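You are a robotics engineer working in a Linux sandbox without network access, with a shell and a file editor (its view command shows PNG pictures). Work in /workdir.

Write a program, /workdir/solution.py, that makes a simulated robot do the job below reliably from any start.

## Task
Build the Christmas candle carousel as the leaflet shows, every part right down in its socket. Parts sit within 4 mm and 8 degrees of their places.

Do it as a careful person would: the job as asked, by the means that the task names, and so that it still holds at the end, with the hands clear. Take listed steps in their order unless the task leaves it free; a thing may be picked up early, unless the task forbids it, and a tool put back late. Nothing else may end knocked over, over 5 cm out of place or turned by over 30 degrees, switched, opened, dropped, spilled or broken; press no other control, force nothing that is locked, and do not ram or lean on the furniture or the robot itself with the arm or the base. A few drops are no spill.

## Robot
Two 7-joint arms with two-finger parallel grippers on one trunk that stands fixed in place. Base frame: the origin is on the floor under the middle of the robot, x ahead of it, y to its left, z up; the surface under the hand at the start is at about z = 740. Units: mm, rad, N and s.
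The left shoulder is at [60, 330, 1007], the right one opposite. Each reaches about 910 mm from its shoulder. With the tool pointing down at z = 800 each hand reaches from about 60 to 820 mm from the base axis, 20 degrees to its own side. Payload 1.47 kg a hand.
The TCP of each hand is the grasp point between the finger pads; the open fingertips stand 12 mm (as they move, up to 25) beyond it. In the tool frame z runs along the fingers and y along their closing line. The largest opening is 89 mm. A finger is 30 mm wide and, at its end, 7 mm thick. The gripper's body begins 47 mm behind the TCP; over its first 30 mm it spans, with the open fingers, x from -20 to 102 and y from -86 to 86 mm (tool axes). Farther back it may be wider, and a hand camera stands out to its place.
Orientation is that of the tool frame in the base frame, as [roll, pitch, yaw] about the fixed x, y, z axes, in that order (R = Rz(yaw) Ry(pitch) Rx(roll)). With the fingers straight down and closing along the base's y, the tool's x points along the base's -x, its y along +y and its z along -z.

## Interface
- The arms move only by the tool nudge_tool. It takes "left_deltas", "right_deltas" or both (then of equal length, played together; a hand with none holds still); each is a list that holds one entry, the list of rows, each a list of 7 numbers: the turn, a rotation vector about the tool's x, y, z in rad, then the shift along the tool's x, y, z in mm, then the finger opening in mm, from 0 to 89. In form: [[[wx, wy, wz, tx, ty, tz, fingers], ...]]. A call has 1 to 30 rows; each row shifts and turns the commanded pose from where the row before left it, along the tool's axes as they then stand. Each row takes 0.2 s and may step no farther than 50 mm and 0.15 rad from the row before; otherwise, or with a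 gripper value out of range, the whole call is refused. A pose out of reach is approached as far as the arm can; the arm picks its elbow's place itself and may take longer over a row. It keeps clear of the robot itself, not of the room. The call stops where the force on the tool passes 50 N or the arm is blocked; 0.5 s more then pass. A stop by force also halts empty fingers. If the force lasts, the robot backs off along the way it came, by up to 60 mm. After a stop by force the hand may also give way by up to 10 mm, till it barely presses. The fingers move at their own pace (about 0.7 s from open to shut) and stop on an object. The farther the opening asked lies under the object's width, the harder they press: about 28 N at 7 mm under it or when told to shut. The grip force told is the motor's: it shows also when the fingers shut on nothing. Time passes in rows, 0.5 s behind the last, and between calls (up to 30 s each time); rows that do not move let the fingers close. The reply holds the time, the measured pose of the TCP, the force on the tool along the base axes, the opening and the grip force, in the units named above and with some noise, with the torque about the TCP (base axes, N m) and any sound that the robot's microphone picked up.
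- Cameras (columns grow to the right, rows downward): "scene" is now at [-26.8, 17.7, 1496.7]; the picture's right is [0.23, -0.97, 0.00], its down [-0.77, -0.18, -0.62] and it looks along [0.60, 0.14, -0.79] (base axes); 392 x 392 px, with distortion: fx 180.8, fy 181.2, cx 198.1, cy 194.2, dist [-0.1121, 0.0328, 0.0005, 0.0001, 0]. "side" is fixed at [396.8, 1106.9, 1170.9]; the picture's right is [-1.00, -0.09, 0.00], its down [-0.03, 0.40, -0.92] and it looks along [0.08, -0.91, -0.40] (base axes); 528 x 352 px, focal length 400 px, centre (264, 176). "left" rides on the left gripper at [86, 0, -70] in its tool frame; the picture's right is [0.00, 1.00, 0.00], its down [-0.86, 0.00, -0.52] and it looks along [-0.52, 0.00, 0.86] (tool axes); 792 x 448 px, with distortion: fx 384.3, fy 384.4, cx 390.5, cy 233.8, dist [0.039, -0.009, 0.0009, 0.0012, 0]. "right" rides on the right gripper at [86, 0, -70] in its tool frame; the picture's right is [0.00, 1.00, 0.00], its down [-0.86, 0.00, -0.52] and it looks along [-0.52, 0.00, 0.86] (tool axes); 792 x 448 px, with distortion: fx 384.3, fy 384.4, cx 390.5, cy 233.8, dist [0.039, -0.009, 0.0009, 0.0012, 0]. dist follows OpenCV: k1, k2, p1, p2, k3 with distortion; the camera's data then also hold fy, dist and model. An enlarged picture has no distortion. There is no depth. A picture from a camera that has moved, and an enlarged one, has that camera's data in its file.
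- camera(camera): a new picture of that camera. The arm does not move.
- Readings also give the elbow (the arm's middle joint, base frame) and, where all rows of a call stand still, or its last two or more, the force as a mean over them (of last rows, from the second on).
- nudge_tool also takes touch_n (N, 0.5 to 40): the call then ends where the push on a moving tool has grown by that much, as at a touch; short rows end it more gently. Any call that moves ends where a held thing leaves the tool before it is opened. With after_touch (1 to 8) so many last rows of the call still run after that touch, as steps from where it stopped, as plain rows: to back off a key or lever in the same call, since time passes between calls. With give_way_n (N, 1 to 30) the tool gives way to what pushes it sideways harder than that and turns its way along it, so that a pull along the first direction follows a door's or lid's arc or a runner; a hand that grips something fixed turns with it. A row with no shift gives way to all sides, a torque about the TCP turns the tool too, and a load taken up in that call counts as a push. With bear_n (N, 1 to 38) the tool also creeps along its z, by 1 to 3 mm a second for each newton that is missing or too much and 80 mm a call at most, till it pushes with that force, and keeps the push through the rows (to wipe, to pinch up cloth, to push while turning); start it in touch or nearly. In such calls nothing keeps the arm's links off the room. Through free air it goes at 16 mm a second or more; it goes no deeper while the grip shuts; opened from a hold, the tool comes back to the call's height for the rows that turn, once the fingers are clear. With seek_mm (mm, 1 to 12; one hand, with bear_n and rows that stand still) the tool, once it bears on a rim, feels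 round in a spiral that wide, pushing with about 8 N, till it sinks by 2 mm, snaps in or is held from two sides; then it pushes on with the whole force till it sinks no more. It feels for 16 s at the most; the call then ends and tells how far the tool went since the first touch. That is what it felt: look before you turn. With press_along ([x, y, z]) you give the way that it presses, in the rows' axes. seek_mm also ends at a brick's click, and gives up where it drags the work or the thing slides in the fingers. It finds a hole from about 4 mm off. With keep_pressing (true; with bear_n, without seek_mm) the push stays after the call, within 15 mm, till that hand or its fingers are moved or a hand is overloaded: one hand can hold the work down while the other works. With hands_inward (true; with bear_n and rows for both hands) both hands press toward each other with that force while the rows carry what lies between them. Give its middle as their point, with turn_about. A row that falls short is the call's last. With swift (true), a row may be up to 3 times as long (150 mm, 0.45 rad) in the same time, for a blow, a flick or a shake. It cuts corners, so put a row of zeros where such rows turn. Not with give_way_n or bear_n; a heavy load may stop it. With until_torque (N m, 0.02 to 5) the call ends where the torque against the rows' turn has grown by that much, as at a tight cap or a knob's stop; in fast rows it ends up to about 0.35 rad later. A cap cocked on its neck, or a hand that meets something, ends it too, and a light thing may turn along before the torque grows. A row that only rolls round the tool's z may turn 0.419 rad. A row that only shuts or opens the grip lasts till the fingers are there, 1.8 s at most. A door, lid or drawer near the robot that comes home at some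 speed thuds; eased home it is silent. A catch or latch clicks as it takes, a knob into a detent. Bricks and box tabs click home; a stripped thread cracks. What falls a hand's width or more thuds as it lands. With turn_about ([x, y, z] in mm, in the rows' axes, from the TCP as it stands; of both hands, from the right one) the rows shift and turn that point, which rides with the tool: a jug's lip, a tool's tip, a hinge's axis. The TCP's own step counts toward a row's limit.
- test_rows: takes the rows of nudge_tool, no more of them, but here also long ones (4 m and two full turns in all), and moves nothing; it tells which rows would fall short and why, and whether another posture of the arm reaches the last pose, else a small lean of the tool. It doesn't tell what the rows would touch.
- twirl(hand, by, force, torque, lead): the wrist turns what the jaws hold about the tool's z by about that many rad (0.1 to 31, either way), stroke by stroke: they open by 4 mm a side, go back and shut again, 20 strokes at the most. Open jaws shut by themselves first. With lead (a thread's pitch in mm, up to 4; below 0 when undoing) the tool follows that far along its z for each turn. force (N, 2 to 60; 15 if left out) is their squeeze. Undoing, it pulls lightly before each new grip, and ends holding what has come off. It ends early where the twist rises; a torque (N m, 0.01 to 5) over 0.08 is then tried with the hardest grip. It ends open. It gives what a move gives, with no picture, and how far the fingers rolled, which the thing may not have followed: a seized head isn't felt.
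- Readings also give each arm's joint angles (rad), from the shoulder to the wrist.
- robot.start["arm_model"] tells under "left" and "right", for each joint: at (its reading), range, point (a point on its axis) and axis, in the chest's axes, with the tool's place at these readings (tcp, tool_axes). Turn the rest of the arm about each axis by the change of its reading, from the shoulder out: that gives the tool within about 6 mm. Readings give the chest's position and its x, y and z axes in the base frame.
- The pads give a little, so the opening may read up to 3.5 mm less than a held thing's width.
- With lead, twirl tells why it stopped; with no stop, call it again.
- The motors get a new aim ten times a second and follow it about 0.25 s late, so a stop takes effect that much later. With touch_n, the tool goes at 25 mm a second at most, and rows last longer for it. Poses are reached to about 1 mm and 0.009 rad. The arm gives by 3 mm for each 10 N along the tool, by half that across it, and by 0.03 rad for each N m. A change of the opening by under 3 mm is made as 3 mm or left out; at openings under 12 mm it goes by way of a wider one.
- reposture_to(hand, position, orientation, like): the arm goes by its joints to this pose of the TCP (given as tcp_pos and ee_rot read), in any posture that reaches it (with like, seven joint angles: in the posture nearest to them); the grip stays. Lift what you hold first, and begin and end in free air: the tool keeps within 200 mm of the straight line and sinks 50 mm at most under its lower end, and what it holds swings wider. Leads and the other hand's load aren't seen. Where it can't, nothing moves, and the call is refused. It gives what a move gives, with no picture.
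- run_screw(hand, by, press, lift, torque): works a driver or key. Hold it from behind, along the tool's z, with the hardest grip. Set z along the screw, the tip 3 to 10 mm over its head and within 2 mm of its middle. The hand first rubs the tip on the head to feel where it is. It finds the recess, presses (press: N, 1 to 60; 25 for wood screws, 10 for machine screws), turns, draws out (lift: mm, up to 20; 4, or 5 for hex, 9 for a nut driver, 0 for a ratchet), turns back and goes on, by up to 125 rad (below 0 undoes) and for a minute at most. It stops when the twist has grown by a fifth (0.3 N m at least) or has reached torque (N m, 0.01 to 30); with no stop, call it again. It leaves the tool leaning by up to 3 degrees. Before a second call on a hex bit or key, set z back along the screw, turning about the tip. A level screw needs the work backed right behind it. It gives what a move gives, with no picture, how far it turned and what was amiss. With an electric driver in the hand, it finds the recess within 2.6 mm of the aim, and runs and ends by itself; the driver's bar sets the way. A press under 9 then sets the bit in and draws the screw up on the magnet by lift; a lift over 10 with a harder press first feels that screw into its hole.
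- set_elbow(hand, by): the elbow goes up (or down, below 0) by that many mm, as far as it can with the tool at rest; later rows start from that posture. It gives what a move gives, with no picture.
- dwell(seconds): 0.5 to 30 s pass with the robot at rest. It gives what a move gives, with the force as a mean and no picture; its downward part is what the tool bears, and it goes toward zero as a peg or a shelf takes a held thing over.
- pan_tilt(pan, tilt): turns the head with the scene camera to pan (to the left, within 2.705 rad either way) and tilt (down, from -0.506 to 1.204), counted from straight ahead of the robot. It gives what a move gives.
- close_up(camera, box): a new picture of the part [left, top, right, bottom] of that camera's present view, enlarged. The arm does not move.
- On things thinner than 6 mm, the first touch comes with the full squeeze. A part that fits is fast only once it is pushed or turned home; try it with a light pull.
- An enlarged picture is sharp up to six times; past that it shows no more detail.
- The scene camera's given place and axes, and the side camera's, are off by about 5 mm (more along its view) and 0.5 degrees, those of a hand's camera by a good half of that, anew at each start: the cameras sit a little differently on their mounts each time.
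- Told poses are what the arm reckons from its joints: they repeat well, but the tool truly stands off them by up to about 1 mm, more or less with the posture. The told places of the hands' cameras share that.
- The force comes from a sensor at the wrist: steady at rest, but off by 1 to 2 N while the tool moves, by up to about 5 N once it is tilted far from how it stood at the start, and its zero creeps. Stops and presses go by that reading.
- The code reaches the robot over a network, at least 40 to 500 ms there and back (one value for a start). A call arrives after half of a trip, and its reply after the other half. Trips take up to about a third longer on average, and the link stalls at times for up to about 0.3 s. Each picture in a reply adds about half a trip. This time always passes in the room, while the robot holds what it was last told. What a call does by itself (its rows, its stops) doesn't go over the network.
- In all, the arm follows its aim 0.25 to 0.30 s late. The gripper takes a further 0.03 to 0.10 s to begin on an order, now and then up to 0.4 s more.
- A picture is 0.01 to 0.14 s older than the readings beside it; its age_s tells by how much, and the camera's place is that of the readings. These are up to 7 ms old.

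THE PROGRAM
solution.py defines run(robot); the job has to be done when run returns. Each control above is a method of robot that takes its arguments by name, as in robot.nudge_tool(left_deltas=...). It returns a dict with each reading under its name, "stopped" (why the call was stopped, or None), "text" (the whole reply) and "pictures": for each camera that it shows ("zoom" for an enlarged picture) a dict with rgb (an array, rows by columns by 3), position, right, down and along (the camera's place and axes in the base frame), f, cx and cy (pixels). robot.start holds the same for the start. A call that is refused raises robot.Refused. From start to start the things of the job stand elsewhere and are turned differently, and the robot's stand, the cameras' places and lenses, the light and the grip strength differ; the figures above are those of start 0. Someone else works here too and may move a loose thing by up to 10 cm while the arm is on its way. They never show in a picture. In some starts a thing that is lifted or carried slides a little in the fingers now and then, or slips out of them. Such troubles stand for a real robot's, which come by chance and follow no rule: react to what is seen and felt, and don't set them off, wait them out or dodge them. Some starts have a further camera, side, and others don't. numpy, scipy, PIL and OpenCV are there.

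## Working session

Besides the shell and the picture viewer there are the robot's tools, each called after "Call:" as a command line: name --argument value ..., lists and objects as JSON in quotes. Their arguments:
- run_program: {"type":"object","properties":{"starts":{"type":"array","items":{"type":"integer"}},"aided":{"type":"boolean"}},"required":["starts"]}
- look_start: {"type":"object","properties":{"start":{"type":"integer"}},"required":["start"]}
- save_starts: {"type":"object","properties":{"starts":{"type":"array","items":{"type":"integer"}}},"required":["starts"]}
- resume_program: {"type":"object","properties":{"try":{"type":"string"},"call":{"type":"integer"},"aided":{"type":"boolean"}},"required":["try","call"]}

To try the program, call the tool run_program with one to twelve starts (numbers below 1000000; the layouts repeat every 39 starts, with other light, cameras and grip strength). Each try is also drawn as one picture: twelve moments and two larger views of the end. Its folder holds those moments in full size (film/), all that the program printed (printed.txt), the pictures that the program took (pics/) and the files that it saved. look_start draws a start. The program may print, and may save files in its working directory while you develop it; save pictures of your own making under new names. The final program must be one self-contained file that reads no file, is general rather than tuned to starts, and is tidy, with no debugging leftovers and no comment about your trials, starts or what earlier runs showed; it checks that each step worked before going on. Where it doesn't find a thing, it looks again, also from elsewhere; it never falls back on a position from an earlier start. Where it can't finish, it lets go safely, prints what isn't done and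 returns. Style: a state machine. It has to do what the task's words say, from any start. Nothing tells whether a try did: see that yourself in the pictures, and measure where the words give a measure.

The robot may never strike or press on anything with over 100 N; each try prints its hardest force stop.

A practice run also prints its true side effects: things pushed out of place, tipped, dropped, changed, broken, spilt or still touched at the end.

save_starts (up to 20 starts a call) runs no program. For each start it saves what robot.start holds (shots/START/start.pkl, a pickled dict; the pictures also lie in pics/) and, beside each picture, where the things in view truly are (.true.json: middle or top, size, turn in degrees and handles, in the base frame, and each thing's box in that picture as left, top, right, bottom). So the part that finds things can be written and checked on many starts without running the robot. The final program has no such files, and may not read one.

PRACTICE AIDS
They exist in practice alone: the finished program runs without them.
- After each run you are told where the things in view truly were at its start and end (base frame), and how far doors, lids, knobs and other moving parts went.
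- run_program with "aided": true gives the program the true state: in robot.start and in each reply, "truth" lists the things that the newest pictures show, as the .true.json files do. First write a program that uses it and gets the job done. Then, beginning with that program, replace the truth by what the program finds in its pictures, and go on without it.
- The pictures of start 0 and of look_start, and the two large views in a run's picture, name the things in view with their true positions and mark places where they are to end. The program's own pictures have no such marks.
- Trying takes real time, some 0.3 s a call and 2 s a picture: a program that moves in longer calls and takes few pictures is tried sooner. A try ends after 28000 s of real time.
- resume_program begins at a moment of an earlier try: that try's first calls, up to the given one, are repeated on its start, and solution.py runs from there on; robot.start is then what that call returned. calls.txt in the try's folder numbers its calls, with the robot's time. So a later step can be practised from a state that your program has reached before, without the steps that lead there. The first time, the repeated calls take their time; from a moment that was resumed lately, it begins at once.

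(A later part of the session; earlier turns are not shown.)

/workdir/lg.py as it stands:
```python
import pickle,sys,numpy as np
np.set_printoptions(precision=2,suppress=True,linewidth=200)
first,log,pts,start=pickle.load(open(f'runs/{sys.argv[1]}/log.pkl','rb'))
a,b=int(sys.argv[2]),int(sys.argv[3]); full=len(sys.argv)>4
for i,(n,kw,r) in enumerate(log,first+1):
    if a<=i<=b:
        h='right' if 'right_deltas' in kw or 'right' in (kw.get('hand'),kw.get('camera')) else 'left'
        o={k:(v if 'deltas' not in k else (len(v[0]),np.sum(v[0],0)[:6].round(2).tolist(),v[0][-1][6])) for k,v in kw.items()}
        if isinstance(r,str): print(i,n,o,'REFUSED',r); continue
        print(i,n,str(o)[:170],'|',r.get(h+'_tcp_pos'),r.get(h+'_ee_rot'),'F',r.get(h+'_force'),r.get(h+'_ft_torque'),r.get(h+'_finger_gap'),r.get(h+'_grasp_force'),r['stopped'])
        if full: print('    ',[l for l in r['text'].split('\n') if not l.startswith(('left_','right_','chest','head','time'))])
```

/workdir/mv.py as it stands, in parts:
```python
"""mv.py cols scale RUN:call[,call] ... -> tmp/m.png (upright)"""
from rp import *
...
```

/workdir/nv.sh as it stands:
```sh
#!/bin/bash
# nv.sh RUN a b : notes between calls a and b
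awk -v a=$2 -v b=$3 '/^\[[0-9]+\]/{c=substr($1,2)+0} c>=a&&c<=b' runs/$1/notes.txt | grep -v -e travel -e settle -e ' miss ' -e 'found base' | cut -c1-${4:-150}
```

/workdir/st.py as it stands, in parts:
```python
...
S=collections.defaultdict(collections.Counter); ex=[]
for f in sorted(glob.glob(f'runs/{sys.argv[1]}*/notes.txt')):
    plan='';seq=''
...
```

Call:
run_program --starts '[117,118,119,120,121,122,123,124,125,126,127,128]'

```text
start 117: the program ran to its end; ended at 1175 s after 720 calls; force stops 0; side effects: none; picture: runs/042_start117/film.png
truly, at the start (base frame, mm): carousel base middle [559.0, 158.0, 761.0], turned -78.0 degrees; carousel post middle [654.0, 509.0, 814.0], turned -74.0 degrees; small red candle middle [608.0, 496.0, 783.0], turned -74.0 degrees; carousel post middle [666.0, 464.0, 814.0], turned -74.0 degrees; small red candle middle [620.0, 452.0, 783.0], turned -74.0 degrees; carousel post middle [678.0, 420.0, 814.0], turned -74.0 degrees; small red candle middle [632.0, 407.0, 783.0], turned -74.0 degrees; carousel post middle [691.0, 376.0, 814.0], turned -74.0 degrees; small red candle middle [645.0, 363.0, 783.0], turned -74.0 degrees; carousel turntable middle [481.0, 387.0, 832.0], turned 96.0 degrees; little fir tree middle [354.0, -141.0, 769.0], turned -85.0 degrees; little fir tree middle [401.0, 76.0, 769.0], turned -96.0 degrees; little fir tree middle [377.0, -52.0, 769.0], turned 57.0 degrees; carousel cross middle [445.0, 568.0, 746.0], turned -48.0 degrees; carousel hub middle [429.0, -289.0, 750.0], turned 32.0 degrees; carousel vane middle [417.0, -169.0, 746.0], turned 73.0 degrees
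truly, at the end (base frame, mm): carousel base middle [559.0, 158.0, 761.0], turned -78.0 degrees; carousel post middle [522.0, 100.0, 829.0], turned 133.0 degrees; small red candle middle [643.0, 176.0, 798.0], turned -152.0 degrees; carousel post middle [502.0, 196.0, 829.0], turned -109.0 degrees; small red candle middle [541.0, 241.0, 798.0], turned 85.0 degrees; carousel post middle [617.0, 121.0, 829.0], turned -34.0 degrees; small red candle middle [477.0, 140.0, 798.0], turned 110.0 degrees; carousel post middle [597.0, 216.0, 829.0], turned -21.0 degrees; small red candle middle [577.0, 75.0, 798.0], turned -79.0 degrees; carousel turntable middle [559.0, 158.0, 852.0], turned 70.0 degrees; little fir tree middle [564.0, 127.0, 820.0], turned -101.0 degrees; little fir tree middle [530.0, 169.0, 819.0], turned 7.0 degrees; little fir tree middle [583.0, 178.0, 819.0], turned 152.0 degrees; carousel cross middle [560.0, 158.0, 890.0], turned -168.0 degrees; carousel hub middle [559.0, 159.0, 941.0], turned 70.0 degrees; carousel vane middle [583.0, 224.0, 950.0], turned 70.0 degrees
[632] PICK: the vane at [407, -43, 746] is not where it was
[720] The carousel is built.

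start 118: the program ran to its end; ended at 1063 s after 661 calls; force stops 0; side effects: none; picture: runs/042_start118/film.png
truly, at the start (base frame, mm): carousel base middle [517.0, 145.0, 761.0], turned -92.0 degrees; carousel post middle [600.0, 445.0, 814.0], turned -80.0 degrees; small red candle middle [553.0, 437.0, 783.0], turned -80.0 degrees; carousel post middle [608.0, 399.0, 814.0], turned -80.0 degrees; small red candle middle [561.0, 391.0, 783.0], turned -80.0 degrees; carousel post middle [616.0, 354.0, 814.0], turned -80.0 degrees; small red candle middle [568.0, 346.0, 783.0], turned -80.0 degrees; carousel post middle [623.0, 309.0, 814.0], turned -80.0 degrees; small red candle middle [576.0, 301.0, 783.0], turned -80.0 degrees; carousel turntable middle [410.0, 330.0, 837.0], turned -99.0 degrees; little fir tree middle [388.0, -68.0, 769.0], turned 164.0 degrees; little fir tree middle [380.0, 136.0, 769.0], turned -13.0 degrees; little fir tree middle [538.0, 6.0, 769.0], turned 96.0 degrees; carousel cross middle [413.0, 549.0, 746.0], turned 136.0 degrees; carousel hub middle [396.0, -218.0, 750.0], turned 12.0 degrees; carousel vane middle [511.0, -95.0, 762.0], turned 98.0 degrees
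truly, at the end (base frame, mm): carousel base middle [513.0, 142.0, 761.0], turned -95.0 degrees; carousel post middle [558.0, 89.0, 829.0], turned 162.0 degrees; small red candle middle [598.0, 135.0, 798.0], turned -171.0 degrees; carousel post middle [566.0, 187.0, 829.0], turned -39.0 degrees; small red candle middle [428.0, 149.0, 798.0], turned 83.0 degrees; carousel post middle [469.0, 195.0, 829.0], turned -96.0 degrees; small red candle middle [506.0, 58.0, 798.0], turned -103.0 degrees; carousel post middle [460.0, 98.0, 829.0], turned -96.0 degrees; small red candle middle [520.0, 227.0, 798.0], turned 14.0 degrees; carousel turntable middle [513.0, 142.0, 852.0], turned -125.0 degrees; little fir tree middle [516.0, 174.0, 820.0], turned -66.0 degrees; little fir tree middle [539.0, 124.0, 820.0], turned -30.0 degrees; little fir tree middle [484.0, 129.0, 819.0], turned -11.0 degrees; carousel cross middle [513.0, 142.0, 890.0], turned -5.0 degrees; carousel hub middle [512.0, 142.0, 941.0], turned 55.0 degrees; carousel vane middle [443.0, 148.0, 950.0], turned 175.0 degrees
[661] The carousel is built.

start 119: the program ran to its end; ended at 1286 s after 781 calls; force stops 0; side effects: none; picture: runs/042_start119/film.png
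truly, at the start (base frame, mm): carousel base middle [509.0, 14.0, 761.0], turned -81.0 degrees; carousel post middle [650.0, 322.0, 814.0], turned -88.0 degrees; small red candle middle [602.0, 320.0, 783.0], turned -88.0 degrees; carousel post middle [652.0, 276.0, 814.0], turned -88.0 degrees; small red candle middle [604.0, 274.0, 783.0], turned -88.0 degrees; carousel post middle [653.0, 230.0, 814.0], turned -88.0 degrees; small red candle middle [605.0, 228.0, 783.0], turned -88.0 degrees; carousel post middle [655.0, 184.0, 814.0], turned -88.0 degrees; small red candle middle [607.0, 182.0, 783.0], turned -88.0 degrees; carousel turntable middle [716.0, 443.0, 832.0], turned 85.0 degrees; little fir tree middle [352.0, 10.0, 769.0], turned 130.0 degrees; little fir tree middle [407.0, -155.0, 769.0], turned -49.0 degrees; little fir tree middle [422.0, -208.0, 769.0], turned -142.0 degrees; carousel cross middle [465.0, 365.0, 746.0], turned 57.0 degrees; carousel hub middle [369.0, -319.0, 750.0], turned 179.0 degrees; carousel vane middle [452.0, -316.0, 746.0], turned -110.0 degrees
truly, at the end (base frame, mm): carousel base middle [509.0, 14.0, 761.0], turned -81.0 degrees; carousel post middle [469.0, -42.0, 829.0], turned -82.0 degrees; small red candle middle [425.0, 1.0, 798.0], turned 97.0 degrees; carousel post middle [453.0, 55.0, 829.0], turned -128.0 degrees; small red candle middle [593.0, 28.0, 798.0], turned -2.0 degrees; carousel post middle [550.0, 70.0, 829.0], turned -24.0 degrees; small red candle middle [495.0, 98.0, 798.0], turned 22.0 degrees; carousel post middle [565.0, -26.0, 829.0], turned -98.0 degrees; small red candle middle [523.0, -70.0, 798.0], turned -115.0 degrees; carousel turntable middle [509.0, 15.0, 852.0], turned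 40.0 degrees; little fir tree middle [489.0, 38.0, 819.0], turned -148.0 degrees; little fir tree middle [540.0, 20.0, 820.0], turned 52.0 degrees; little fir tree middle [498.0, -15.0, 820.0], turned 83.0 degrees; carousel cross middle [509.0, 14.0, 890.0], turned 9.0 degrees; carousel hub middle [508.0, 15.0, 941.0], turned -155.0 degrees; carousel vane middle [570.0, 44.0, 952.0], turned 25.0 degrees
[615] PICK: the fingers did not shut on the vane at [452, -315, 747]
[781] The carousel is built.

start 120: the program ran to its end; ended at 1229 s after 730 calls; force stops 0; side effects: none; picture: runs/042_start120/film.png
truly, at the start (base frame, mm): carousel base middle [633.0, 165.0, 761.0], turned -95.0 degrees; carousel post middle [745.0, 462.0, 814.0], turned -116.0 degrees; small red candle middle [702.0, 483.0, 783.0], turned -116.0 degrees; carousel post middle [725.0, 421.0, 814.0], turned -116.0 degrees; small red candle middle [682.0, 442.0, 783.0], turned -116.0 degrees; carousel post middle [705.0, 380.0, 814.0], turned -116.0 degrees; small red candle middle [662.0, 401.0, 783.0], turned -116.0 degrees; carousel post middle [685.0, 338.0, 814.0], turned -116.0 degrees; small red candle middle [642.0, 359.0, 783.0], turned -116.0 degrees; carousel turntable middle [458.0, 204.0, 832.0], turned 178.0 degrees; little fir tree middle [514.0, -52.0, 769.0], turned 78.0 degrees; little fir tree middle [490.0, 76.0, 769.0], turned -59.0 degrees; little fir tree middle [442.0, -175.0, 769.0], turned 35.0 degrees; carousel cross middle [615.0, 640.0, 746.0], turned 29.0 degrees; carousel hub middle [519.0, -241.0, 750.0], turned 10.0 degrees; carousel vane middle [611.0, -69.0, 762.0], turned 90.0 degrees
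truly, at the end (base frame, mm): carousel base middle [628.0, 166.0, 761.0], turned -94.0 degrees; carousel post middle [673.0, 114.0, 829.0], turned -93.0 degrees; small red candle middle [543.0, 171.0, 798.0], turned -31.0 degrees; carousel post middle [680.0, 211.0, 829.0], turned 52.0 degrees; small red candle middle [634.0, 251.0, 798.0], turned -86.0 degrees; carousel post middle [583.0, 218.0, 829.0], turned -137.0 degrees; small red candle middle [623.0, 81.0, 798.0], turned 92.0 degrees; carousel post middle [576.0, 120.0, 829.0], turned 177.0 degrees; small red candle middle [712.0, 160.0, 798.0], turned -157.0 degrees; carousel turntable middle [628.0, 165.0, 852.0], turned 176.0 degrees; little fir tree middle [656.0, 180.0, 820.0], turned 117.0 degrees; little fir tree middle [626.0, 134.0, 819.0], turned -121.0 degrees; little fir tree middle [602.0, 183.0, 819.0], turned 155.0 degrees; carousel cross middle [628.0, 166.0, 890.0], turned -4.0 degrees; carousel hub middle [627.0, 165.0, 941.0], turned 43.0 degrees; carousel vane middle [642.0, 98.0, 951.0], turned -77.0 degrees
[490] PICK: the vane at [675, -69, 762] is not where it was
[730] The carousel is built.

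start 121: the program ran to its end; ended at 1055 s after 635 calls; force stops 0; side effects: none; picture: runs/042_start121/film.png
truly, at the start (base frame, mm): carousel base middle [573.0, 175.0, 761.0], turned -93.0 degrees; carousel post middle [651.0, 499.0, 814.0], turned -54.0 degrees; small red candle middle [612.0, 471.0, 783.0], turned -54.0 degrees; carousel post middle [678.0, 462.0, 814.0], turned -54.0 degrees; small red candle middle [639.0, 434.0, 783.0], turned -54.0 degrees; carousel post middle [705.0, 425.0, 814.0], turned -54.0 degrees; small red candle middle [666.0, 396.0, 783.0], turned -54.0 degrees; carousel post middle [732.0, 387.0, 814.0], turned -54.0 degrees; small red candle middle [693.0, 359.0, 783.0], turned -54.0 degrees; carousel turntable middle [461.0, 412.0, 832.0], turned 129.0 degrees; little fir tree middle [405.0, 162.0, 769.0], turned -106.0 degrees; little fir tree middle [766.0, 87.0, 769.0], turned 22.0 degrees; little fir tree middle [599.0, -250.0, 769.0], turned 135.0 degrees; carousel cross middle [601.0, 625.0, 746.0], turned 76.0 degrees; carousel hub middle [445.0, -122.0, 750.0], turned 177.0 degrees; carousel vane middle [552.0, 5.0, 746.0], turned 134.0 degrees
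truly, at the end (base frame, mm): carousel base middle [573.0, 175.0, 761.0], turned -93.0 degrees; carousel post middle [527.0, 226.0, 829.0], turned -92.0 degrees; small red candle middle [659.0, 170.0, 798.0], turned -22.0 degrees; carousel post middle [522.0, 129.0, 829.0], turned -80.0 degrees; small red candle middle [569.0, 89.0, 798.0], turned -94.0 degrees; carousel post middle [625.0, 220.0, 829.0], turned -34.0 degrees; small red candle middle [578.0, 259.0, 798.0], turned 91.0 degrees; carousel post middle [619.0, 123.0, 829.0], turned -35.0 degrees; small red candle middle [489.0, 179.0, 798.0], turned 165.0 degrees; carousel turntable middle [573.0, 174.0, 852.0], turned 100.0 degrees; little fir tree middle [583.0, 203.0, 820.0], turned -3.0 degrees; little fir tree middle [592.0, 151.0, 820.0], turned -158.0 degrees; little fir tree middle [542.0, 169.0, 819.0], turned -41.0 degrees; carousel cross middle [574.0, 174.0, 890.0], turned -3.0 degrees; carousel hub middle [572.0, 175.0, 941.0], turned -153.0 degrees; carousel vane middle [514.0, 212.0, 950.0], turned 147.0 degrees
[635] The carousel is built.

start 122: the program ran to its end; ended at 1155 s after 641 calls; force stops 0; side effects: none; picture: runs/042_start122/film.png
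truly, at the start (base frame, mm): carousel base middle [564.0, 133.0, 761.0], turned 177.0 degrees; carousel post middle [706.0, 475.0, 814.0], turned -107.0 degrees; small red candle middle [660.0, 489.0, 783.0], turned -107.0 degrees; carousel post middle [693.0, 431.0, 814.0], turned -107.0 degrees; small red candle middle [647.0, 445.0, 783.0], turned -107.0 degrees; carousel post middle [680.0, 387.0, 814.0], turned -107.0 degrees; small red candle middle [634.0, 400.0, 783.0], turned -107.0 degrees; carousel post middle [667.0, 343.0, 814.0], turned -107.0 degrees; small red candle middle [621.0, 356.0, 783.0], turned -107.0 degrees; carousel turntable middle [501.0, 319.0, 832.0], turned -2.0 degrees; little fir tree middle [541.0, -51.0, 769.0], turned -61.0 degrees; little fir tree middle [480.0, -51.0, 769.0], turned 96.0 degrees; little fir tree middle [426.0, 40.0, 769.0], turned 97.0 degrees; carousel cross middle [438.0, 575.0, 746.0], turned -175.0 degrees; carousel hub middle [327.0, -158.0, 750.0], turned -131.0 degrees; carousel vane middle [745.0, -127.0, 746.0], turned -46.0 degrees
truly, at the end (base frame, mm): carousel base middle [564.0, 133.0, 761.0], turned 177.0 degrees; carousel post middle [518.0, 184.0, 829.0], turned -134.0 degrees; small red candle middle [560.0, 48.0, 798.0], turned 86.0 degrees; carousel post middle [615.0, 179.0, 829.0], turned 163.0 degrees; small red candle middle [479.0, 137.0, 798.0], turned 58.0 degrees; carousel post middle [513.0, 86.0, 829.0], turned -108.0 degrees; small red candle middle [649.0, 128.0, 798.0], turned -161.0 degrees; carousel post middle [611.0, 82.0, 829.0], turned -167.0 degrees; small red candle middle [569.0, 218.0, 798.0], turned -17.0 degrees; carousel turntable middle [564.0, 133.0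, 852.0], turned -18.0 degrees; little fir tree middle [573.0, 163.0, 819.0], turned 105.0 degrees; little fir tree middle [586.0, 110.0, 820.0], turned 76.0 degrees; little fir tree middle [534.0, 127.0, 819.0], turned -25.0 degrees; carousel cross middle [565.0, 133.0, 890.0], turned 87.0 degrees; carousel hub middle [564.0, 134.0, 941.0], turned -93.0 degrees; carousel vane middle [625.0, 165.0, 951.0], turned 27.0 degrees
[641] The carousel is built.

start 123: the program ran to its end; ended at 1459 s after 832 calls; force stops 0; side effects: none; picture: runs/042_start123/film.png
truly, at the start (base frame, mm): carousel base middle [675.0, 107.0, 761.0], turned -177.0 degrees; carousel post middle [751.0, 434.0, 814.0], turned -83.0 degrees; small red candle middle [703.0, 428.0, 783.0], turned -83.0 degrees; carousel post middle [756.0, 388.0, 814.0], turned -83.0 degrees; small red candle middle [708.0, 383.0, 783.0], turned -83.0 degrees; carousel post middle [761.0, 343.0, 814.0], turned -83.0 degrees; small red candle middle [714.0, 337.0, 783.0], turned -83.0 degrees; carousel post middle [767.0, 297.0, 814.0], turned -83.0 degrees; small red candle middle [719.0, 291.0, 783.0], turned -83.0 degrees; carousel turntable middle [471.0, 261.0, 832.0], turned -81.0 degrees; little fir tree middle [686.0, -38.0, 769.0], turned 91.0 degrees; little fir tree middle [533.0, -161.0, 769.0], turned 99.0 degrees; little fir tree middle [638.0, -287.0, 769.0], turned -66.0 degrees; carousel cross middle [581.0, 521.0, 746.0], turned 139.0 degrees; carousel hub middle [455.0, -148.0, 750.0], turned -15.0 degrees; carousel vane middle [475.0, 112.0, 746.0], turned 103.0 degrees
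truly, at the end (base frame, mm): carousel base middle [617.0, 163.0, 761.0], turned -167.0 degrees; carousel post middle [675.0, 126.0, 829.0], turned -76.0 degrees; small red candle middle [534.0, 143.0, 798.0], turned 159.0 degrees; carousel post middle [580.0, 104.0, 829.0], turned -39.0 degrees; small red candle middle [598.0, 245.0, 798.0], turned 102.0 degrees; carousel post middle [558.0, 199.0, 829.0], turned -76.0 degrees; small red candle middle [700.0, 182.0, 798.0], turned -3.0 degrees; carousel post middle [653.0, 221.0, 829.0], turned -136.0 degrees; small red candle middle [637.0, 80.0, 798.0], turned 121.0 degrees; carousel turntable middle [617.0, 163.0, 852.0], turned -93.0 degrees; little fir tree middle [603.0, 190.0, 819.0], turned 14.0 degrees; little fir tree middle [648.0, 161.0, 819.0], turned -95.0 degrees; little fir tree middle [601.0, 136.0, 820.0], turned 151.0 degrees; carousel cross middle [617.0, 162.0, 890.0], turned 103.0 degrees; carousel hub middle [617.0, 163.0, 941.0], turned 28.0 degrees; carousel vane middle [615.0, 94.0, 951.0], turned -92.0 degrees
[450] PICK: the vane rack comes along
[543] INSERT: the vane does not find its seat
[832] The carousel is built.

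start 124: the program ran to its end; ended at 1705 s after 781 calls; force stops 0; side effects: none; picture: runs/042_start124/film.png
truly, at the start (base frame, mm): carousel base middle [588.0, -8.0, 761.0], turned -74.0 degrees; carousel post middle [701.0, 351.0, 814.0], turned -77.0 degrees; small red candle middle [654.0, 340.0, 783.0], turned -77.0 degrees; carousel post middle [711.0, 307.0, 814.0], turned -77.0 degrees; small red candle middle [665.0, 296.0, 783.0], turned -77.0 degrees; carousel post middle [722.0, 262.0, 814.0], turned -77.0 degrees; small red candle middle [675.0, 251.0, 783.0], turned -77.0 degrees; carousel post middle [732.0, 217.0, 814.0], turned -77.0 degrees; small red candle middle [686.0, 206.0, 783.0], turned -77.0 degrees; carousel turntable middle [523.0, 196.0, 837.0], turned -64.0 degrees; little fir tree middle [500.0, -313.0, 769.0], turned -37.0 degrees; little fir tree middle [438.0, -297.0, 769.0], turned -57.0 degrees; little fir tree middle [404.0, -415.0, 769.0], turned 160.0 degrees; carousel cross middle [529.0, 406.0, 746.0], turned 163.0 degrees; carousel hub middle [505.0, -421.0, 750.0], turned 152.0 degrees; carousel vane middle [454.0, -235.0, 746.0], turned 172.0 degrees
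truly, at the end (base frame, mm): carousel base middle [543.0, -8.0, 761.0], turned -72.0 degrees; carousel post middle [511.0, -69.0, 829.0], turned -134.0 degrees; small red candle middle [462.0, -34.0, 798.0], turned 147.0 degrees; carousel post middle [604.0, -40.0, 829.0], turned -73.0 degrees; small red candle middle [518.0, 73.0, 798.0], turned 117.0 degrees; carousel post middle [482.0, 24.0, 829.0], turned -121.0 degrees; small red candle middle [569.0, -89.0, 798.0], turned -104.0 degrees; carousel post middle [574.0, 53.0, 829.0], turned -74.0 degrees; small red candle middle [624.0, 17.0, 798.0], turned 11.0 degrees; carousel turntable middle [543.0, -8.0, 852.0], turned -89.0 degrees; little fir tree middle [574.0, -8.0, 820.0], turned -59.0 degrees; little fir tree middle [526.0, 19.0, 820.0], turned 66.0 degrees; little fir tree middle [528.0, -35.0, 819.0], turned 63.0 degrees; carousel cross middle [543.0, -8.0, 890.0], turned 108.0 degrees; carousel hub middle [542.0, -9.0, 941.0], turned -162.0 degrees; carousel vane middle [556.0, 59.0, 951.0], turned 78.0 degrees
[34] SURVEY: not found: candle
[167] PICK: the tree at [525, 214, 752] is not where it was
[781] The carousel is built.

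start 125: the program ran to its end; ended at 1446 s after 794 calls; force stops 0; side effects: none; picture: runs/042_start125/film.png
truly, at the start (base frame, mm): carousel base middle [698.0, 68.0, 761.0], turned -94.0 degrees; carousel post middle [776.0, 450.0, 814.0], turned -100.0 degrees; small red candle middle [728.0, 458.0, 783.0], turned -100.0 degrees; carousel post middle [768.0, 404.0, 814.0], turned -100.0 degrees; small red candle middle [721.0, 412.0, 783.0], turned -100.0 degrees; carousel post middle [760.0, 359.0, 814.0], turned -100.0 degrees; small red candle middle [713.0, 367.0, 783.0], turned -100.0 degrees; carousel post middle [752.0, 314.0, 814.0], turned -100.0 degrees; small red candle middle [705.0, 322.0, 783.0], turned -100.0 degrees; carousel turntable middle [508.0, 192.0, 832.0], turned 70.0 degrees; little fir tree middle [845.0, -4.0, 769.0], turned 65.0 degrees; little fir tree middle [499.0, -341.0, 769.0], turned 88.0 degrees; little fir tree middle [519.0, -9.0, 769.0], turned 19.0 degrees; carousel cross middle [589.0, 524.0, 746.0], turned -2.0 degrees; carousel hub middle [564.0, -251.0, 750.0], turned 14.0 degrees; carousel vane middle [523.0, -130.0, 746.0], turned -133.0 degrees
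truly, at the end (base frame, mm): carousel base middle [627.0, 75.0, 761.0], turned -85.0 degrees; carousel post middle [681.0, 31.0, 829.0], turned -163.0 degrees; small red candle middle [635.0, -9.0, 798.0], turned -86.0 degrees; carousel post middle [671.0, 128.0, 829.0], turned -128.0 degrees; small red candle middle [619.0, 159.0, 798.0], turned -95.0 degrees; carousel post middle [583.0, 22.0, 829.0], turned -146.0 degrees; small red candle middle [542.0, 67.0, 798.0], turned 7.0 degrees; carousel post middle [574.0, 119.0, 829.0], turned -128.0 degrees; small red candle middle [711.0, 83.0, 798.0], turned -141.0 degrees; carousel turntable middle [627.0, 75.0, 852.0], turned 63.0 degrees; little fir tree middle [600.0, 89.0, 819.0], turned -117.0 degrees; little fir tree middle [628.0, 44.0, 820.0], turned 2.0 degrees; little fir tree middle [653.0, 92.0, 820.0], turned 173.0 degrees; carousel cross middle [627.0, 75.0, 890.0], turned -85.0 degrees; carousel hub middle [626.0, 75.0, 941.0], turned 23.0 degrees; carousel vane middle [570.0, 117.0, 950.0], turned 143.0 degrees
[300] PICK: the fingers did not shut on the cross at [589, 526, 746]
[794] The carousel is built.

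start 126: the program ran to its end; ended at 1136 s after 684 calls; force stops 0; side effects: none; picture: runs/042_start126/film.png
truly, at the start (base frame, mm): carousel base middle [479.0, 196.0, 761.0], turned -75.0 degrees; carousel post middle [596.0, 502.0, 814.0], turned -91.0 degrees; small red candle middle [548.0, 503.0, 783.0], turned -91.0 degrees; carousel post middle [595.0, 456.0, 814.0], turned -91.0 degrees; small red candle middle [547.0, 457.0, 783.0], turned -91.0 degrees; carousel post middle [594.0, 410.0, 814.0], turned -91.0 degrees; small red candle middle [546.0, 411.0, 783.0], turned -91.0 degrees; carousel post middle [593.0, 364.0, 814.0], turned -91.0 degrees; small red candle middle [545.0, 365.0, 783.0], turned -91.0 degrees; carousel turntable middle [743.0, 519.0, 832.0], turned -69.0 degrees; little fir tree middle [527.0, -225.0, 769.0], turned 131.0 degrees; little fir tree middle [307.0, 50.0, 769.0], turned 28.0 degrees; little fir tree middle [306.0, 127.0, 769.0], turned 47.0 degrees; carousel cross middle [428.0, 524.0, 746.0], turned 99.0 degrees; carousel hub middle [372.0, -95.0, 750.0], turned -31.0 degrees; carousel vane middle [456.0, -256.0, 746.0], turned -116.0 degrees
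truly, at the end (base frame, mm): carousel base middle [479.0, 199.0, 761.0], turned -76.0 degrees; carousel post middle [419.0, 234.0, 829.0], turned -105.0 degrees; small red candle middle [499.0, 116.0, 798.0], turned 116.0 degrees; carousel post middle [443.0, 140.0, 829.0], turned 137.0 degrees; small red candle middle [396.0, 178.0, 798.0], turned 96.0 degrees; carousel post middle [514.0, 257.0, 829.0], turned -164.0 degrees; small red candle middle [561.0, 218.0, 798.0], turned -150.0 degrees; carousel post middle [538.0, 163.0, 829.0], turned 178.0 degrees; small red candle middle [459.0, 281.0, 798.0], turned 12.0 degrees; carousel turntable middle [478.0, 198.0, 852.0], turned -103.0 degrees; little fir tree middle [469.0, 228.0, 820.0], turned 43.0 degrees; little fir tree middle [509.0, 191.0, 820.0], turned 61.0 degrees; little fir tree middle [456.0, 176.0, 819.0], turned -51.0 degrees; carousel cross middle [478.0, 198.0, 890.0], turned 13.0 degrees; carousel hub middle [477.0, 197.0, 941.0], turned -4.0 degrees; carousel vane middle [508.0, 135.0, 951.0], turned -64.0 degrees
[684] The carousel is built.

start 127: the program ran to its end; ended at 1670 s after 800 calls; force stops 0; side effects: none; picture: runs/042_start127/film.png
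truly, at the start (base frame, mm): carousel base middle [582.0, -21.0, 761.0], turned 171.0 degrees; carousel post middle [688.0, 336.0, 814.0], turned -80.0 degrees; small red candle middle [641.0, 328.0, 783.0], turned -80.0 degrees; carousel post middle [696.0, 291.0, 814.0], turned -80.0 degrees; small red candle middle [649.0, 282.0, 783.0], turned -80.0 degrees; carousel post middle [705.0, 246.0, 814.0], turned -80.0 degrees; small red candle middle [657.0, 237.0, 783.0], turned -80.0 degrees; carousel post middle [713.0, 201.0, 814.0], turned -80.0 degrees; small red candle middle [666.0, 192.0, 783.0], turned -80.0 degrees; carousel turntable middle [465.0, 265.0, 832.0], turned -116.0 degrees; little fir tree middle [362.0, 14.0, 769.0], turned 165.0 degrees; little fir tree middle [385.0, -377.0, 769.0], turned 74.0 degrees; little fir tree middle [393.0, -71.0, 769.0], turned 170.0 degrees; carousel cross middle [471.0, 442.0, 746.0], turned 47.0 degrees; carousel hub middle [391.0, -449.0, 750.0], turned -122.0 degrees; carousel vane middle [511.0, -219.0, 762.0], turned 90.0 degrees
truly, at the end (base frame, mm): carousel base middle [541.0, -12.0, 761.0], turned 169.0 degrees; carousel post middle [483.0, -50.0, 829.0], turned -72.0 degrees; small red candle middle [624.0, -29.0, 798.0], turned -13.0 degrees; carousel post middle [598.0, 26.0, 829.0], turned 22.0 degrees; small red candle middle [524.0, -95.0, 798.0], turned -118.0 degrees; carousel post middle [502.0, 46.0, 829.0], turned -102.0 degrees; small red candle middle [457.0, 5.0, 798.0], turned 100.0 degrees; carousel post middle [579.0, -70.0, 829.0], turned -72.0 degrees; small red candle middle [557.0, 71.0, 798.0], turned 73.0 degrees; carousel turntable middle [541.0, -13.0, 852.0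], turned -145.0 degrees; little fir tree middle [554.0, 16.0, 820.0], turned -79.0 degrees; little fir tree middle [559.0, -38.0, 819.0], turned 38.0 degrees; little fir tree middle [510.0, -15.0, 819.0], turned 45.0 degrees; carousel cross middle [541.0, -12.0, 890.0], turned -11.0 degrees; carousel hub middle [541.0, -14.0, 941.0], turned -103.0 degrees; carousel vane middle [490.0, 33.0, 952.0], turned 137.0 degrees
[432] PICK: the hub has slipped from the right hand
[558] PICK: the vane at [645, -419, 747] is not where it was
[800] The carousel is built.

start 128: the program ran to its end; ended at 1272 s after 694 calls; force stops 0; side effects: none; picture: runs/042_start128/film.png
truly, at the start (base frame, mm): carousel base middle [580.0, 46.0, 761.0], turned -110.0 degrees; carousel post middle [675.0, 394.0, 814.0], turned -114.0 degrees; small red candle middle [632.0, 413.0, 783.0], turned -114.0 degrees; carousel post middle [656.0, 352.0, 814.0], turned -114.0 degrees; small red candle middle [613.0, 372.0, 783.0], turned -114.0 degrees; carousel post middle [638.0, 310.0, 814.0], turned -114.0 degrees; small red candle middle [594.0, 330.0, 783.0], turned -114.0 degrees; carousel post middle [619.0, 268.0, 814.0], turned -114.0 degrees; small red candle middle [575.0, 288.0, 783.0], turned -114.0 degrees; carousel turntable middle [441.0, 280.0, 832.0], turned -114.0 degrees; little fir tree middle [409.0, 57.0, 769.0], turned 51.0 degrees; little fir tree middle [356.0, -193.0, 769.0], turned -106.0 degrees; little fir tree middle [691.0, -166.0, 769.0], turned 136.0 degrees; carousel cross middle [448.0, 481.0, 746.0], turned 60.0 degrees; carousel hub middle [376.0, -382.0, 750.0], turned -68.0 degrees; carousel vane middle [474.0, -148.0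, 746.0], turned 18.0 degrees
truly, at the end (base frame, mm): carousel base middle [580.0, 46.0, 761.0], turned -110.0 degrees; carousel post middle [550.0, 108.0, 829.0], turned -139.0 degrees; small red candle middle [500.0, 75.0, 798.0], turned 82.0 degrees; carousel post middle [517.0, 17.0, 829.0], turned 161.0 degrees; small red candle middle [551.0, -34.0, 798.0], turned 80.0 degrees; carousel post middle [609.0, -17.0, 829.0], turned 167.0 degrees; small red candle middle [608.0, 125.0, 798.0], turned -115.0 degrees; carousel post middle [642.0, 75.0, 829.0], turned -165.0 degrees; small red candle middle [659.0, 17.0, 798.0], turned -171.0 degrees; carousel turntable middle [580.0, 45.0, 852.0], turned -157.0 degrees; little fir tree middle [592.0, 16.0, 819.0], turned -53.0 degrees; little fir tree middle [549.0, 49.0, 820.0], turned 45.0 degrees; little fir tree middle [599.0, 70.0, 820.0], turned 21.0 degrees; carousel cross middle [580.0, 45.0, 890.0], turned -20.0 degrees; carousel hub middle [580.0, 44.0, 941.0], turned -46.0 degrees; carousel vane middle [513.0, 26.0, 951.0], turned -166.0 degrees
[38] PICK: the turntable at [441, 280, 831] is not where it was
[694] The carousel is built.
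```

```bash
cd /workdir && cat nz.sh | head -8; for x in "119 600 616" "123 432 451" "123 505 544" "125 288 301" "127 548 559"; do set -- $x; echo "== $x"; ./nv.sh 042_start$1 $2 $3 170 | grep -v travel | tail -22; done; grep -h "weak" runs/042_start*/notes.txt | cut -c1-100; ls runs/042_start117 runs/042_start117/pics | head -20
```

```text
#!/bin/bash
# nz.sh RUN a b kind : short notes, scene lines only with the loose things of that kind
./nv.sh $1 $2 $3 3000 | python -c "
import sys,re
for l in sys.stdin:
    l=l.rstrip()
    if l.startswith('   scene'): l='   scene '+' '.join(re.findall(r'(?:$4) at [^;]*;' if '$5' else r'(?:$4) at [^*;]*;',l))
    if re.match(r'\[\d+\] (CHOOSE|RECOVER)',l) or l.startswith('   review tree'): continue
== 119 600 616
[602] CHOOSE t=908 real=1369
[602] PICK t=908 real=1373
   plan vane at [451, -317, 747] right SET_DOWN 13.7 lean 10 cost 13.1
   found vane at [451, -317, 747] [0.69 2.29 0.57] [ 0.3 -0.1  0.6] z 754.0 0.92 0.95 571
   down [0.16 0.06 0.48] [ 0.  -0.2  0.1] None
   grip 0.0 13.7 22.0 [ 1.5 -1.2  7.4]
!! PICK: the fingers did not shut on the vane at [452, -315, 747]
[615] RECOVER t=930 real=1391
== 123 432 451
[450] RECOVER t=756 real=1096
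== 123 505 544
[543] RECOVER t=911 real=1332
[544] SURVEY t=915 real=1336
   review tree at [601, 137, 817] [ 0.1 -0.  -3.2] 0.7 0.76
   scene leaflet at [988, 183, 870]; base at [616, 162, 760]; turntable at [617, 161, 851]*; cross at [617, 162, 887]*; post rack at [734, 362, 749]; vane rack at [674, -
== 125 288 301
[288] RELEASE t=496 real=737
   found post at [575, 120, 829] [0.04 0.08 0.27] [-0.1 -0.3  0.3] z 762.39 0.93 0.91 217
   seated post 0 [0.   0.09 0.27] [-0.  -0.3 -0. ]
[291] CHOOSE t=499 real=742
[291] PICK t=499 real=747
   plan cross at [589, 524, 745] left CARRY 16.0 lean 0 cost 1.5
   found cross at [589, 524, 745] [0.06 1.15 1.45] [-0.   0.3  0.3] z 740.39 0.75 0.99 709
   down [-0.29 -0.08  0.09] [ 1.  -0.2 -0.5] None
   grip 8.6 16.0 0.0 [ 1.  -0.3 -0.4]
!! PICK: the fingers did not shut on the cross at [589, 526, 746]
[300] RECOVER t=515 real=758
== 127 548 559
[548] RELEASE t=1084 real=1444
   found hub at [541, -11, 941] [-0.29  0.01 -0.07] [ 3.8 -1.  -0.7] z 930.73 0.94 0.99 267
   found vane at [524, -80, 950] [-0.1  -0.02 -0.16] [ 1.6 -0.8  0.4] z 949.96 0.96 0.94 174
   seated vane 4 [ 0.05 -0.11 -0.15] [0.4 1.8 0.3]
[551] CHOOSE t=1087 real=1451
[551] PICK t=1087 real=1454
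   plan vane at [645, -419, 747] right CARRY 7.9 lean 10 cost 4.4
   felt 20 0.01 [0.34 0.  ]
   found vane at [645, -419, 747] [-1.04  0.45 -0.35] [0.2 0.1 0.3] z 753.43 0.55 0.45 363
!! PICK: the vane at [645, -419, 747] is not where it was
[558] RECOVER t=1105 real=1468
   weak tree at [389, -69, 769] 1.58
   weak tree at [538, 4, 769] 1.49
   weak tree at [351, 9, 769] 1.56
   weak stand at [461, 302, 752] 1.26
   weak tree at [438, -298, 769] 1.59
   weak tree at [405, -414, 769] 1.58
runs/042_start117:
calls.txt
film
film.png
log.pkl
notes.txt
pics
printed.txt
solution.py

runs/042_start117/pics:
000_left.json
000_left.png
000_right.json
000_right.png
000_scene.json
000_scene.png
000_side.json
000_side.png
012_zoom.json
```

```bash
cd /workdir && cat > fin.py <<'E'
"""fin.py PREFIX -> tmp/m.png: the carousel in the last pictures of each try"""
import glob,sys,json,cv2,numpy as np,re
ims=[]
for d in sorted(glob.glob(f'runs/{sys.argv[1]}*')):
    fs=sorted(glob.glob(d+'/pics/*zoom*.png'),key=lambda f:int(re.findall(r'\d+',f.split('/')[-1])[0]))[-10:]
    best=None
    for f in fs:
        im=cv2.imread(f); b,g,r=[im[...,k].astype(int) for k in range(3)]
        m=((r>g+45)&(abs(g-b)<28)).astype(np.float32); s=cv2.blur(m,(151,151))
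        h,w=s.shape; s[:140]=0; s[-140:]=0; s[:,:150]=0; s[:,-150:]=0
        y,x=np.unravel_index(s.argmax(),s.shape)
        if best is None or s.max()>best[0]: best=(s.max(),im,x,y)
    _,im,x,y=best; x=min(max(x,190),im.shape[1]-190); y=min(max(y,170),im.shape[0]-170)
    c=im[y-170:y+170,x-190:x+190].copy(); cv2.putText(c,d.split('start')[-1],(4,20),0,0.7,(0,255,255),2); ims.append(c)
while len(ims)%4: ims.append(np.zeros_like(ims[0]))
cv2.imwrite('tmp/m.png',np.vstack([np.hstack(ims[k:k+4]) for k in range(0,len(ims),4)]))
E
python fin.py 042 && echo ok
```

```text
ok
```

View /workdir/tmp/m.png

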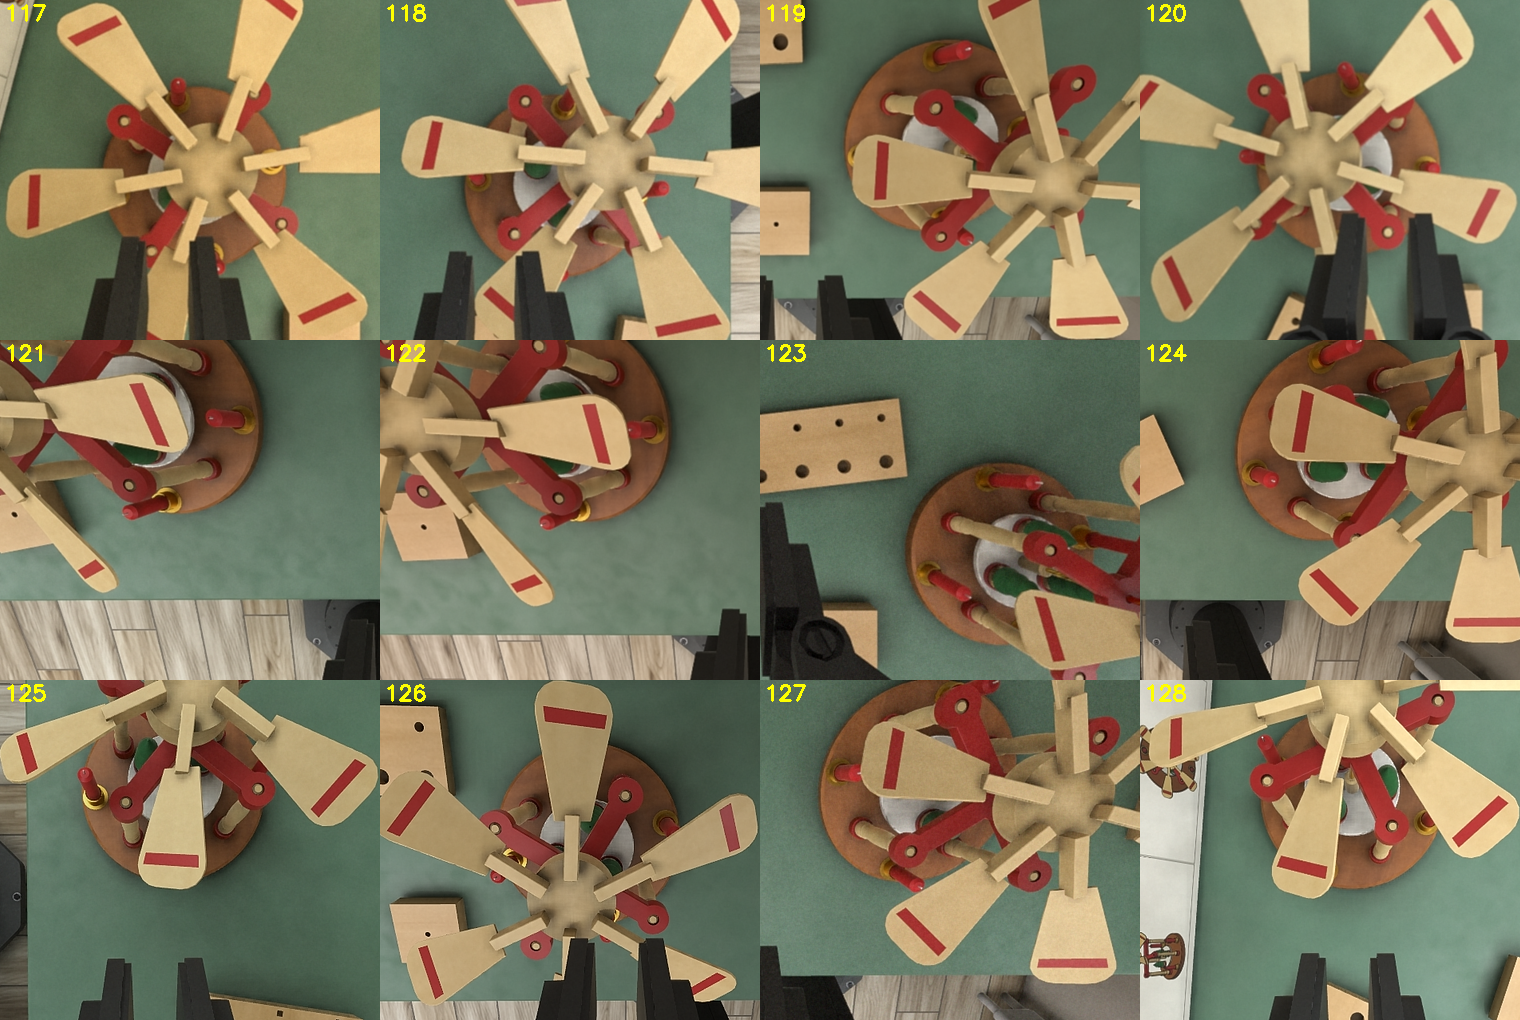

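```bash
cd /workdir && cat nv.sh; for x in "123 425 450" "123 480 543" "124 0 60" "124 150 168"; do set -- $x; echo "== $x"; awk -v a=$2 -v b=$3 '/^\[/{n=substr($1,2)+0} n>=a&&n<=b' runs/042_start$1/notes.txt | grep -v -E "travel|felt" | cut -c1-600 | tail -32; done; python lg.py 042_start125 296 300; python lg.py 042_start119 611 615
```

```text
#!/bin/bash
# nv.sh RUN a b : notes between calls a and b
awk -v a=$2 -v b=$3 '/^\[[0-9]+\]/{c=substr($1,2)+0} c>=a&&c<=b' runs/$1/notes.txt | grep -v -e travel -e settle -e ' miss ' -e 'found base' | cut -c1-${4:-150}
== 123 425 450
[425] CHOOSE t=711 real=1052
[425] PICK t=711 real=1053
   plan vane at [675, -202, 762] right CARRY 7.9 lean 10 cost 4.3
   found vane at [675, -202, 762] [0.42 0.57 0.96] [ 0.6 -1.6 -0.4] z 762.19 0.89 0.94 421
   settle 1 [ 0.03 -0.38 -0.31] 0.0054
   down [ 0.01  0.18 -0.19] [-0.3  0.   1.4] None
   grip 8.1 7.9 24.3 [-0.8 -0.1  1.2]
   drawn 0.02 0.86
   drawn 0.04 0.91
   drawn 0.06 0.68
   drawn 0.0 2.33
!! PICK: the vane rack comes along
[450] RECOVER t=756 real=1096
== 123 480 543
[496] CARRY t=853 real=1206
[498] INSERT t=859 real=1212
   slid? 0.8 0.67 0.97 0.92 [1.1 0.6 2.4]
   hold [ 2.08  0.02 -2.08] [-0.1  1.6 -0.2] 0.97 0.92 0.9 88
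   found hub at [616, 162, 941] [ 0.63 -0.59  0.29] [-1.   1.8 -0.2] z 931.14 0.96 0.98 290
   settle 10 [0.07 0.29 0.64] 0.0073
   found hub at [617, 162, 941] [-0.38 -0.31 -1.23] [ 0.4 -0.7 -0. ] z 929.91 0.98 0.98 805
   miss [-0.61  0.12 17.39]
   settle 3 [ 0.05 -0.24  0.66] 0.0044
   found hub at [617, 161, 940] [-0.18  0.22 -0.15] [-0.2 -0.1  0. ] z 929.76 0.99 0.98 795
   miss [-0.13  0.11 16.  ]
   in 0 [ 0.2   0.13 13.7 ] [-1.2 -0.3  1.7] stopped in row 7 
   press [-0.44 -0.3  13.54] [-1.3 -0.6  2.7] stopped in row 11
   hold [-0.98 -0.03  0.91] [ 0.2 -0.4  0.2] 0.94 0.86 0.94 84
   found hub at [617, 162, 940] [1.07 0.13 0.49] [ 0.6 -1.6 -0.5] z 930.25 0.97 0.97 324
   settle 5 [ 0.32  0.16 -0.14] 0.0039
   found hub at [617, 162, 940] [-0.14 -0.02 -0.44] [-0.1  0.1 -0.2] z 929.81 0.99 0.98 822
   miss [ 0.25  0.12 17.04]
   in -1.5 [ 1.94 -0.36 13.34] [-1.3 -0.6  1.8] stopped in row 6 
   press [ 1.1  -0.66 13.19] [-1.4 -0.5  2.7] stopped in row 10
   slid? 0.83 0.71 0.94 0.86 [ 0.1 -0.  -1.4]
   hold [-1.2  -0.    1.94] [ 0.1 -3.1  0. ] 0.94 0.86 0.84 80
   found hub at [617, 162, 940] [0.37 0.35 0.28] [ 1.2 -0.4 -0.5] z 930.09 0.97 0.99 325
   settle 3 [0.12 0.28 0.51] 0.0057
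   found hub at [617, 162, 940] [-0.14 -0.06 -0.23] [-0.4  0.   0.1] z 929.86 0.98 1.0 733
   miss [ 0.16  0.29 16.17]
   in 1.5 [-1.91  0.15 12.03] [-0.9 -0.3  1.4] stopped in row 7 
   press [-2.6   0.39 11.87] [-1.  -0.7  2.4] stopped in row 10
   hold [ 0.14 -0.   -0.27] [-0.   0.3  0.2] 0.94 0.87 0.84 83
   found hub at [617, 162, 940] [0.17 0.11 0.46] [-0.2  0.9  0.1] z 930.31 0.96 0.97 295
!! INSERT: the vane does not find its seat
[543] RECOVER t=911 real=1332
== 124 0 60
[0] START t=0 real=0
[9] SURVEY t=17 real=9
   scene leaflet at [939, 25, 871]; base at [587, -8, 760]; turntable at [523, 197, 836]; cross at [529, 406, 746]; post rack at [692, 279, 750]; vane rack at [625, -285, 750]; post at [721, 262, 813]; post at [711, 307, 813]; post at [732, 217, 813]; post at [700, 352, 814]; candle at [685, 207, 784]; candle at [674, 252, 784]; candle at [664, 296, 784]; hub at [505, -422, 748]; vane at [689, -352, 762]; vane at [625, -352, 761]; vane at [805, -413, 747]; vane at [702, -178, 746]; vane at [818, -292, 747]; vane at [454, -235, 746]; tree at [404, -416, 769]; tree at [500, -314, 769]; tree at [
!! SURVEY: not found: candle
[34] RECOVER t=62 real=241
[34] SURVEY t=62 real=241
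   review post at [721, 262, 813] [1.1 0.  0.2] 0.69 1.0
   review stand at [523, 196, 752] [ 0.5 -0.3 -0.2] 0.48 0.51
   review tree at [404, -416, 769] [ 0.2 -0.3 -0.2] 0.69 0.96
   review tree at [438, -298, 769] [ 0.2  0.  -0.2] 0.65 0.92
   weak tree at [438, -298, 769] 1.59
   scene leaflet at [938, 25, 871]; base at [587, -8, 760]; turntable at [523, 196, 837]; cross at [529, 406, 746]; post rack at [693, 279, 749]; vane rack at [626, -286, 749]; post at [711, 306, 814]; post at [729, 216, 812]; post at [700, 351, 815]; candle at [682, 207, 784]; candle at [672, 252, 784]; candle at [661, 297, 784]; hub at [506, -422, 747]; vane at [689, -353, 763]; vane at [626, -352, 760]; vane at [808, -417, 749]; vane at [701, -179, 746]; vane at [819, -294, 747]; vane at [454, -235, 746]; tree at [500, -314, 768]; post at [722, 262, 814]; candle at [654, 333, 781]; tree at 
== 124 150 168
[152] RELEASE t=358 real=562
   found turntable at [547, -10, 851] [ 0.08 -0.22  0.67] [-2.3 -1.7 -1.7] z 759.39 0.87 0.96 567
   found tree at [527, 18, 818] [ 0.25 -0.87 -0.35] [-0.6 -0.6 -0.2] z 788.07 0.85 0.93 176
   seated tree 1 [-0.86  0.24 -0.38] [-0.2  0.8  0. ]
[155] CHOOSE t=362 real=569
[155] PICK t=362 real=586
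   plan tree at [525, 214, 752] left SLIDE 18 lean 103 cost 16.8
   posture [ 0.18 -0.   -0.18  0.   -0.01 -0.    0.  ]
   found tree at [525, 214, 752] [ 1.88  5.17 -0.21] [-0.4  0.2 -3.7] z 756.27 0.16 0.38 285
!! PICK: the tree at [525, 214, 752] is not where it was
[167] RECOVER t=403 real=608
296 nudge_tool {'left_deltas': (2, [-0.0, -0.0, -0.0, 0.02, 2.56, -1.01], 28.09220682414223)} | [613.7, 547.8, 808.9] [3.136, -0.005, 0.75] F [1.3, -0.1, -0.3] [0.03, 0.2, -0.03] 28.5 0.2 None
297 nudge_tool {'left_deltas': (2, [-0.0, 0.0, -0.0, -0.11, -0.22, -0.0], 28.09220682414223)} | [612.8, 547.6, 809.4] [3.136, -0.003, 0.75] F [0.9, -0.2, -0.3] [0.05, 0.13, -0.03] 28.5 0.1 None
298 nudge_tool {'left_deltas': (8, [0.0, 0.0, 0.0, -0.28, -0.03, 39.49], 28.09220682414223), 'touch_n': 6} | [612.9, 547.9, 770.0] [3.136, -0.003, 0.75] F [1.0, -0.2, -0.5] [0.04, 0.14, -0.03] 28.5 0.1 None
299 nudge_tool {'left_deltas': (4, [0.0, 0.0, 0.0, 0.0, 0.0, 0.0], 28.09220682414223)} | [613.0, 547.9, 770.4] [3.136, -0.003, 0.75] F [1.0, -0.2, -0.4] [0.04, 0.15, -0.03] 28.5 0.0 None
300 nudge_tool {'left_deltas': (3, [0.0, 0.0, 0.0, 0.0, 0.0, 0.0], 8.000000000000021)} | [613.0, 547.9, 770.4] [3.136, -0.003, 0.75] F [1.0, -0.3, -0.4] [0.05, 0.16, -0.03] 8.6 0.0 None
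611 nudge_tool {'right_deltas': (6, [0.0, 0.0, 0.0, 47.14, 0.14, 23.24], 21.690736250363468)} | [452.9, -280.9, 821.0] [2.918, -0.344, 1.257] F [-0.3, -0.4, 0.1] [0.07, -0.02, 0.02] 22.0 0.0 None
612 nudge_tool {'right_deltas': (2, [0.0, -0.0, -0.0, -0.09, -0.23, -0.16], 21.690736250363468)} | [452.0, -281.3, 821.1] [2.918, -0.344, 1.257] F [0.0, -0.3, 0.2] [0.04, 0.03, 0.03] 22.0 0.1 None
613 nudge_tool {'right_deltas': (8, [0.0, 0.0, 0.0, -13.15, 0.0, 36.66], 21.690736250363468), 'touch_n': 6} | [459.9, -284.0, 783.5] [2.916, -0.337, 1.256] F [0.0, -0.2, 0.1] [0.03, 0.01, 0.02] 22.0 0.0 None
614 nudge_tool {'right_deltas': (4, [0.0, 0.0, 0.0, 0.0, 0.0, 0.0], 21.690736250363468)} | [459.8, -284.1, 783.4] [2.915, -0.337, 1.256] F [0.0, -0.1, 0.1] [0.02, 0.02, 0.02] 22.0 0.1 None
615 nudge_tool {'right_deltas': (3, [0.0, 0.0, 0.0, 0.0, 0.0, 0.0], 0.0)} | [462.9, -284.5, 787.6] [2.904, -0.339, 1.26] F [1.5, -1.2, 7.4] [-0.02, -0.05, 0.03] 0.0 22.0 None
```

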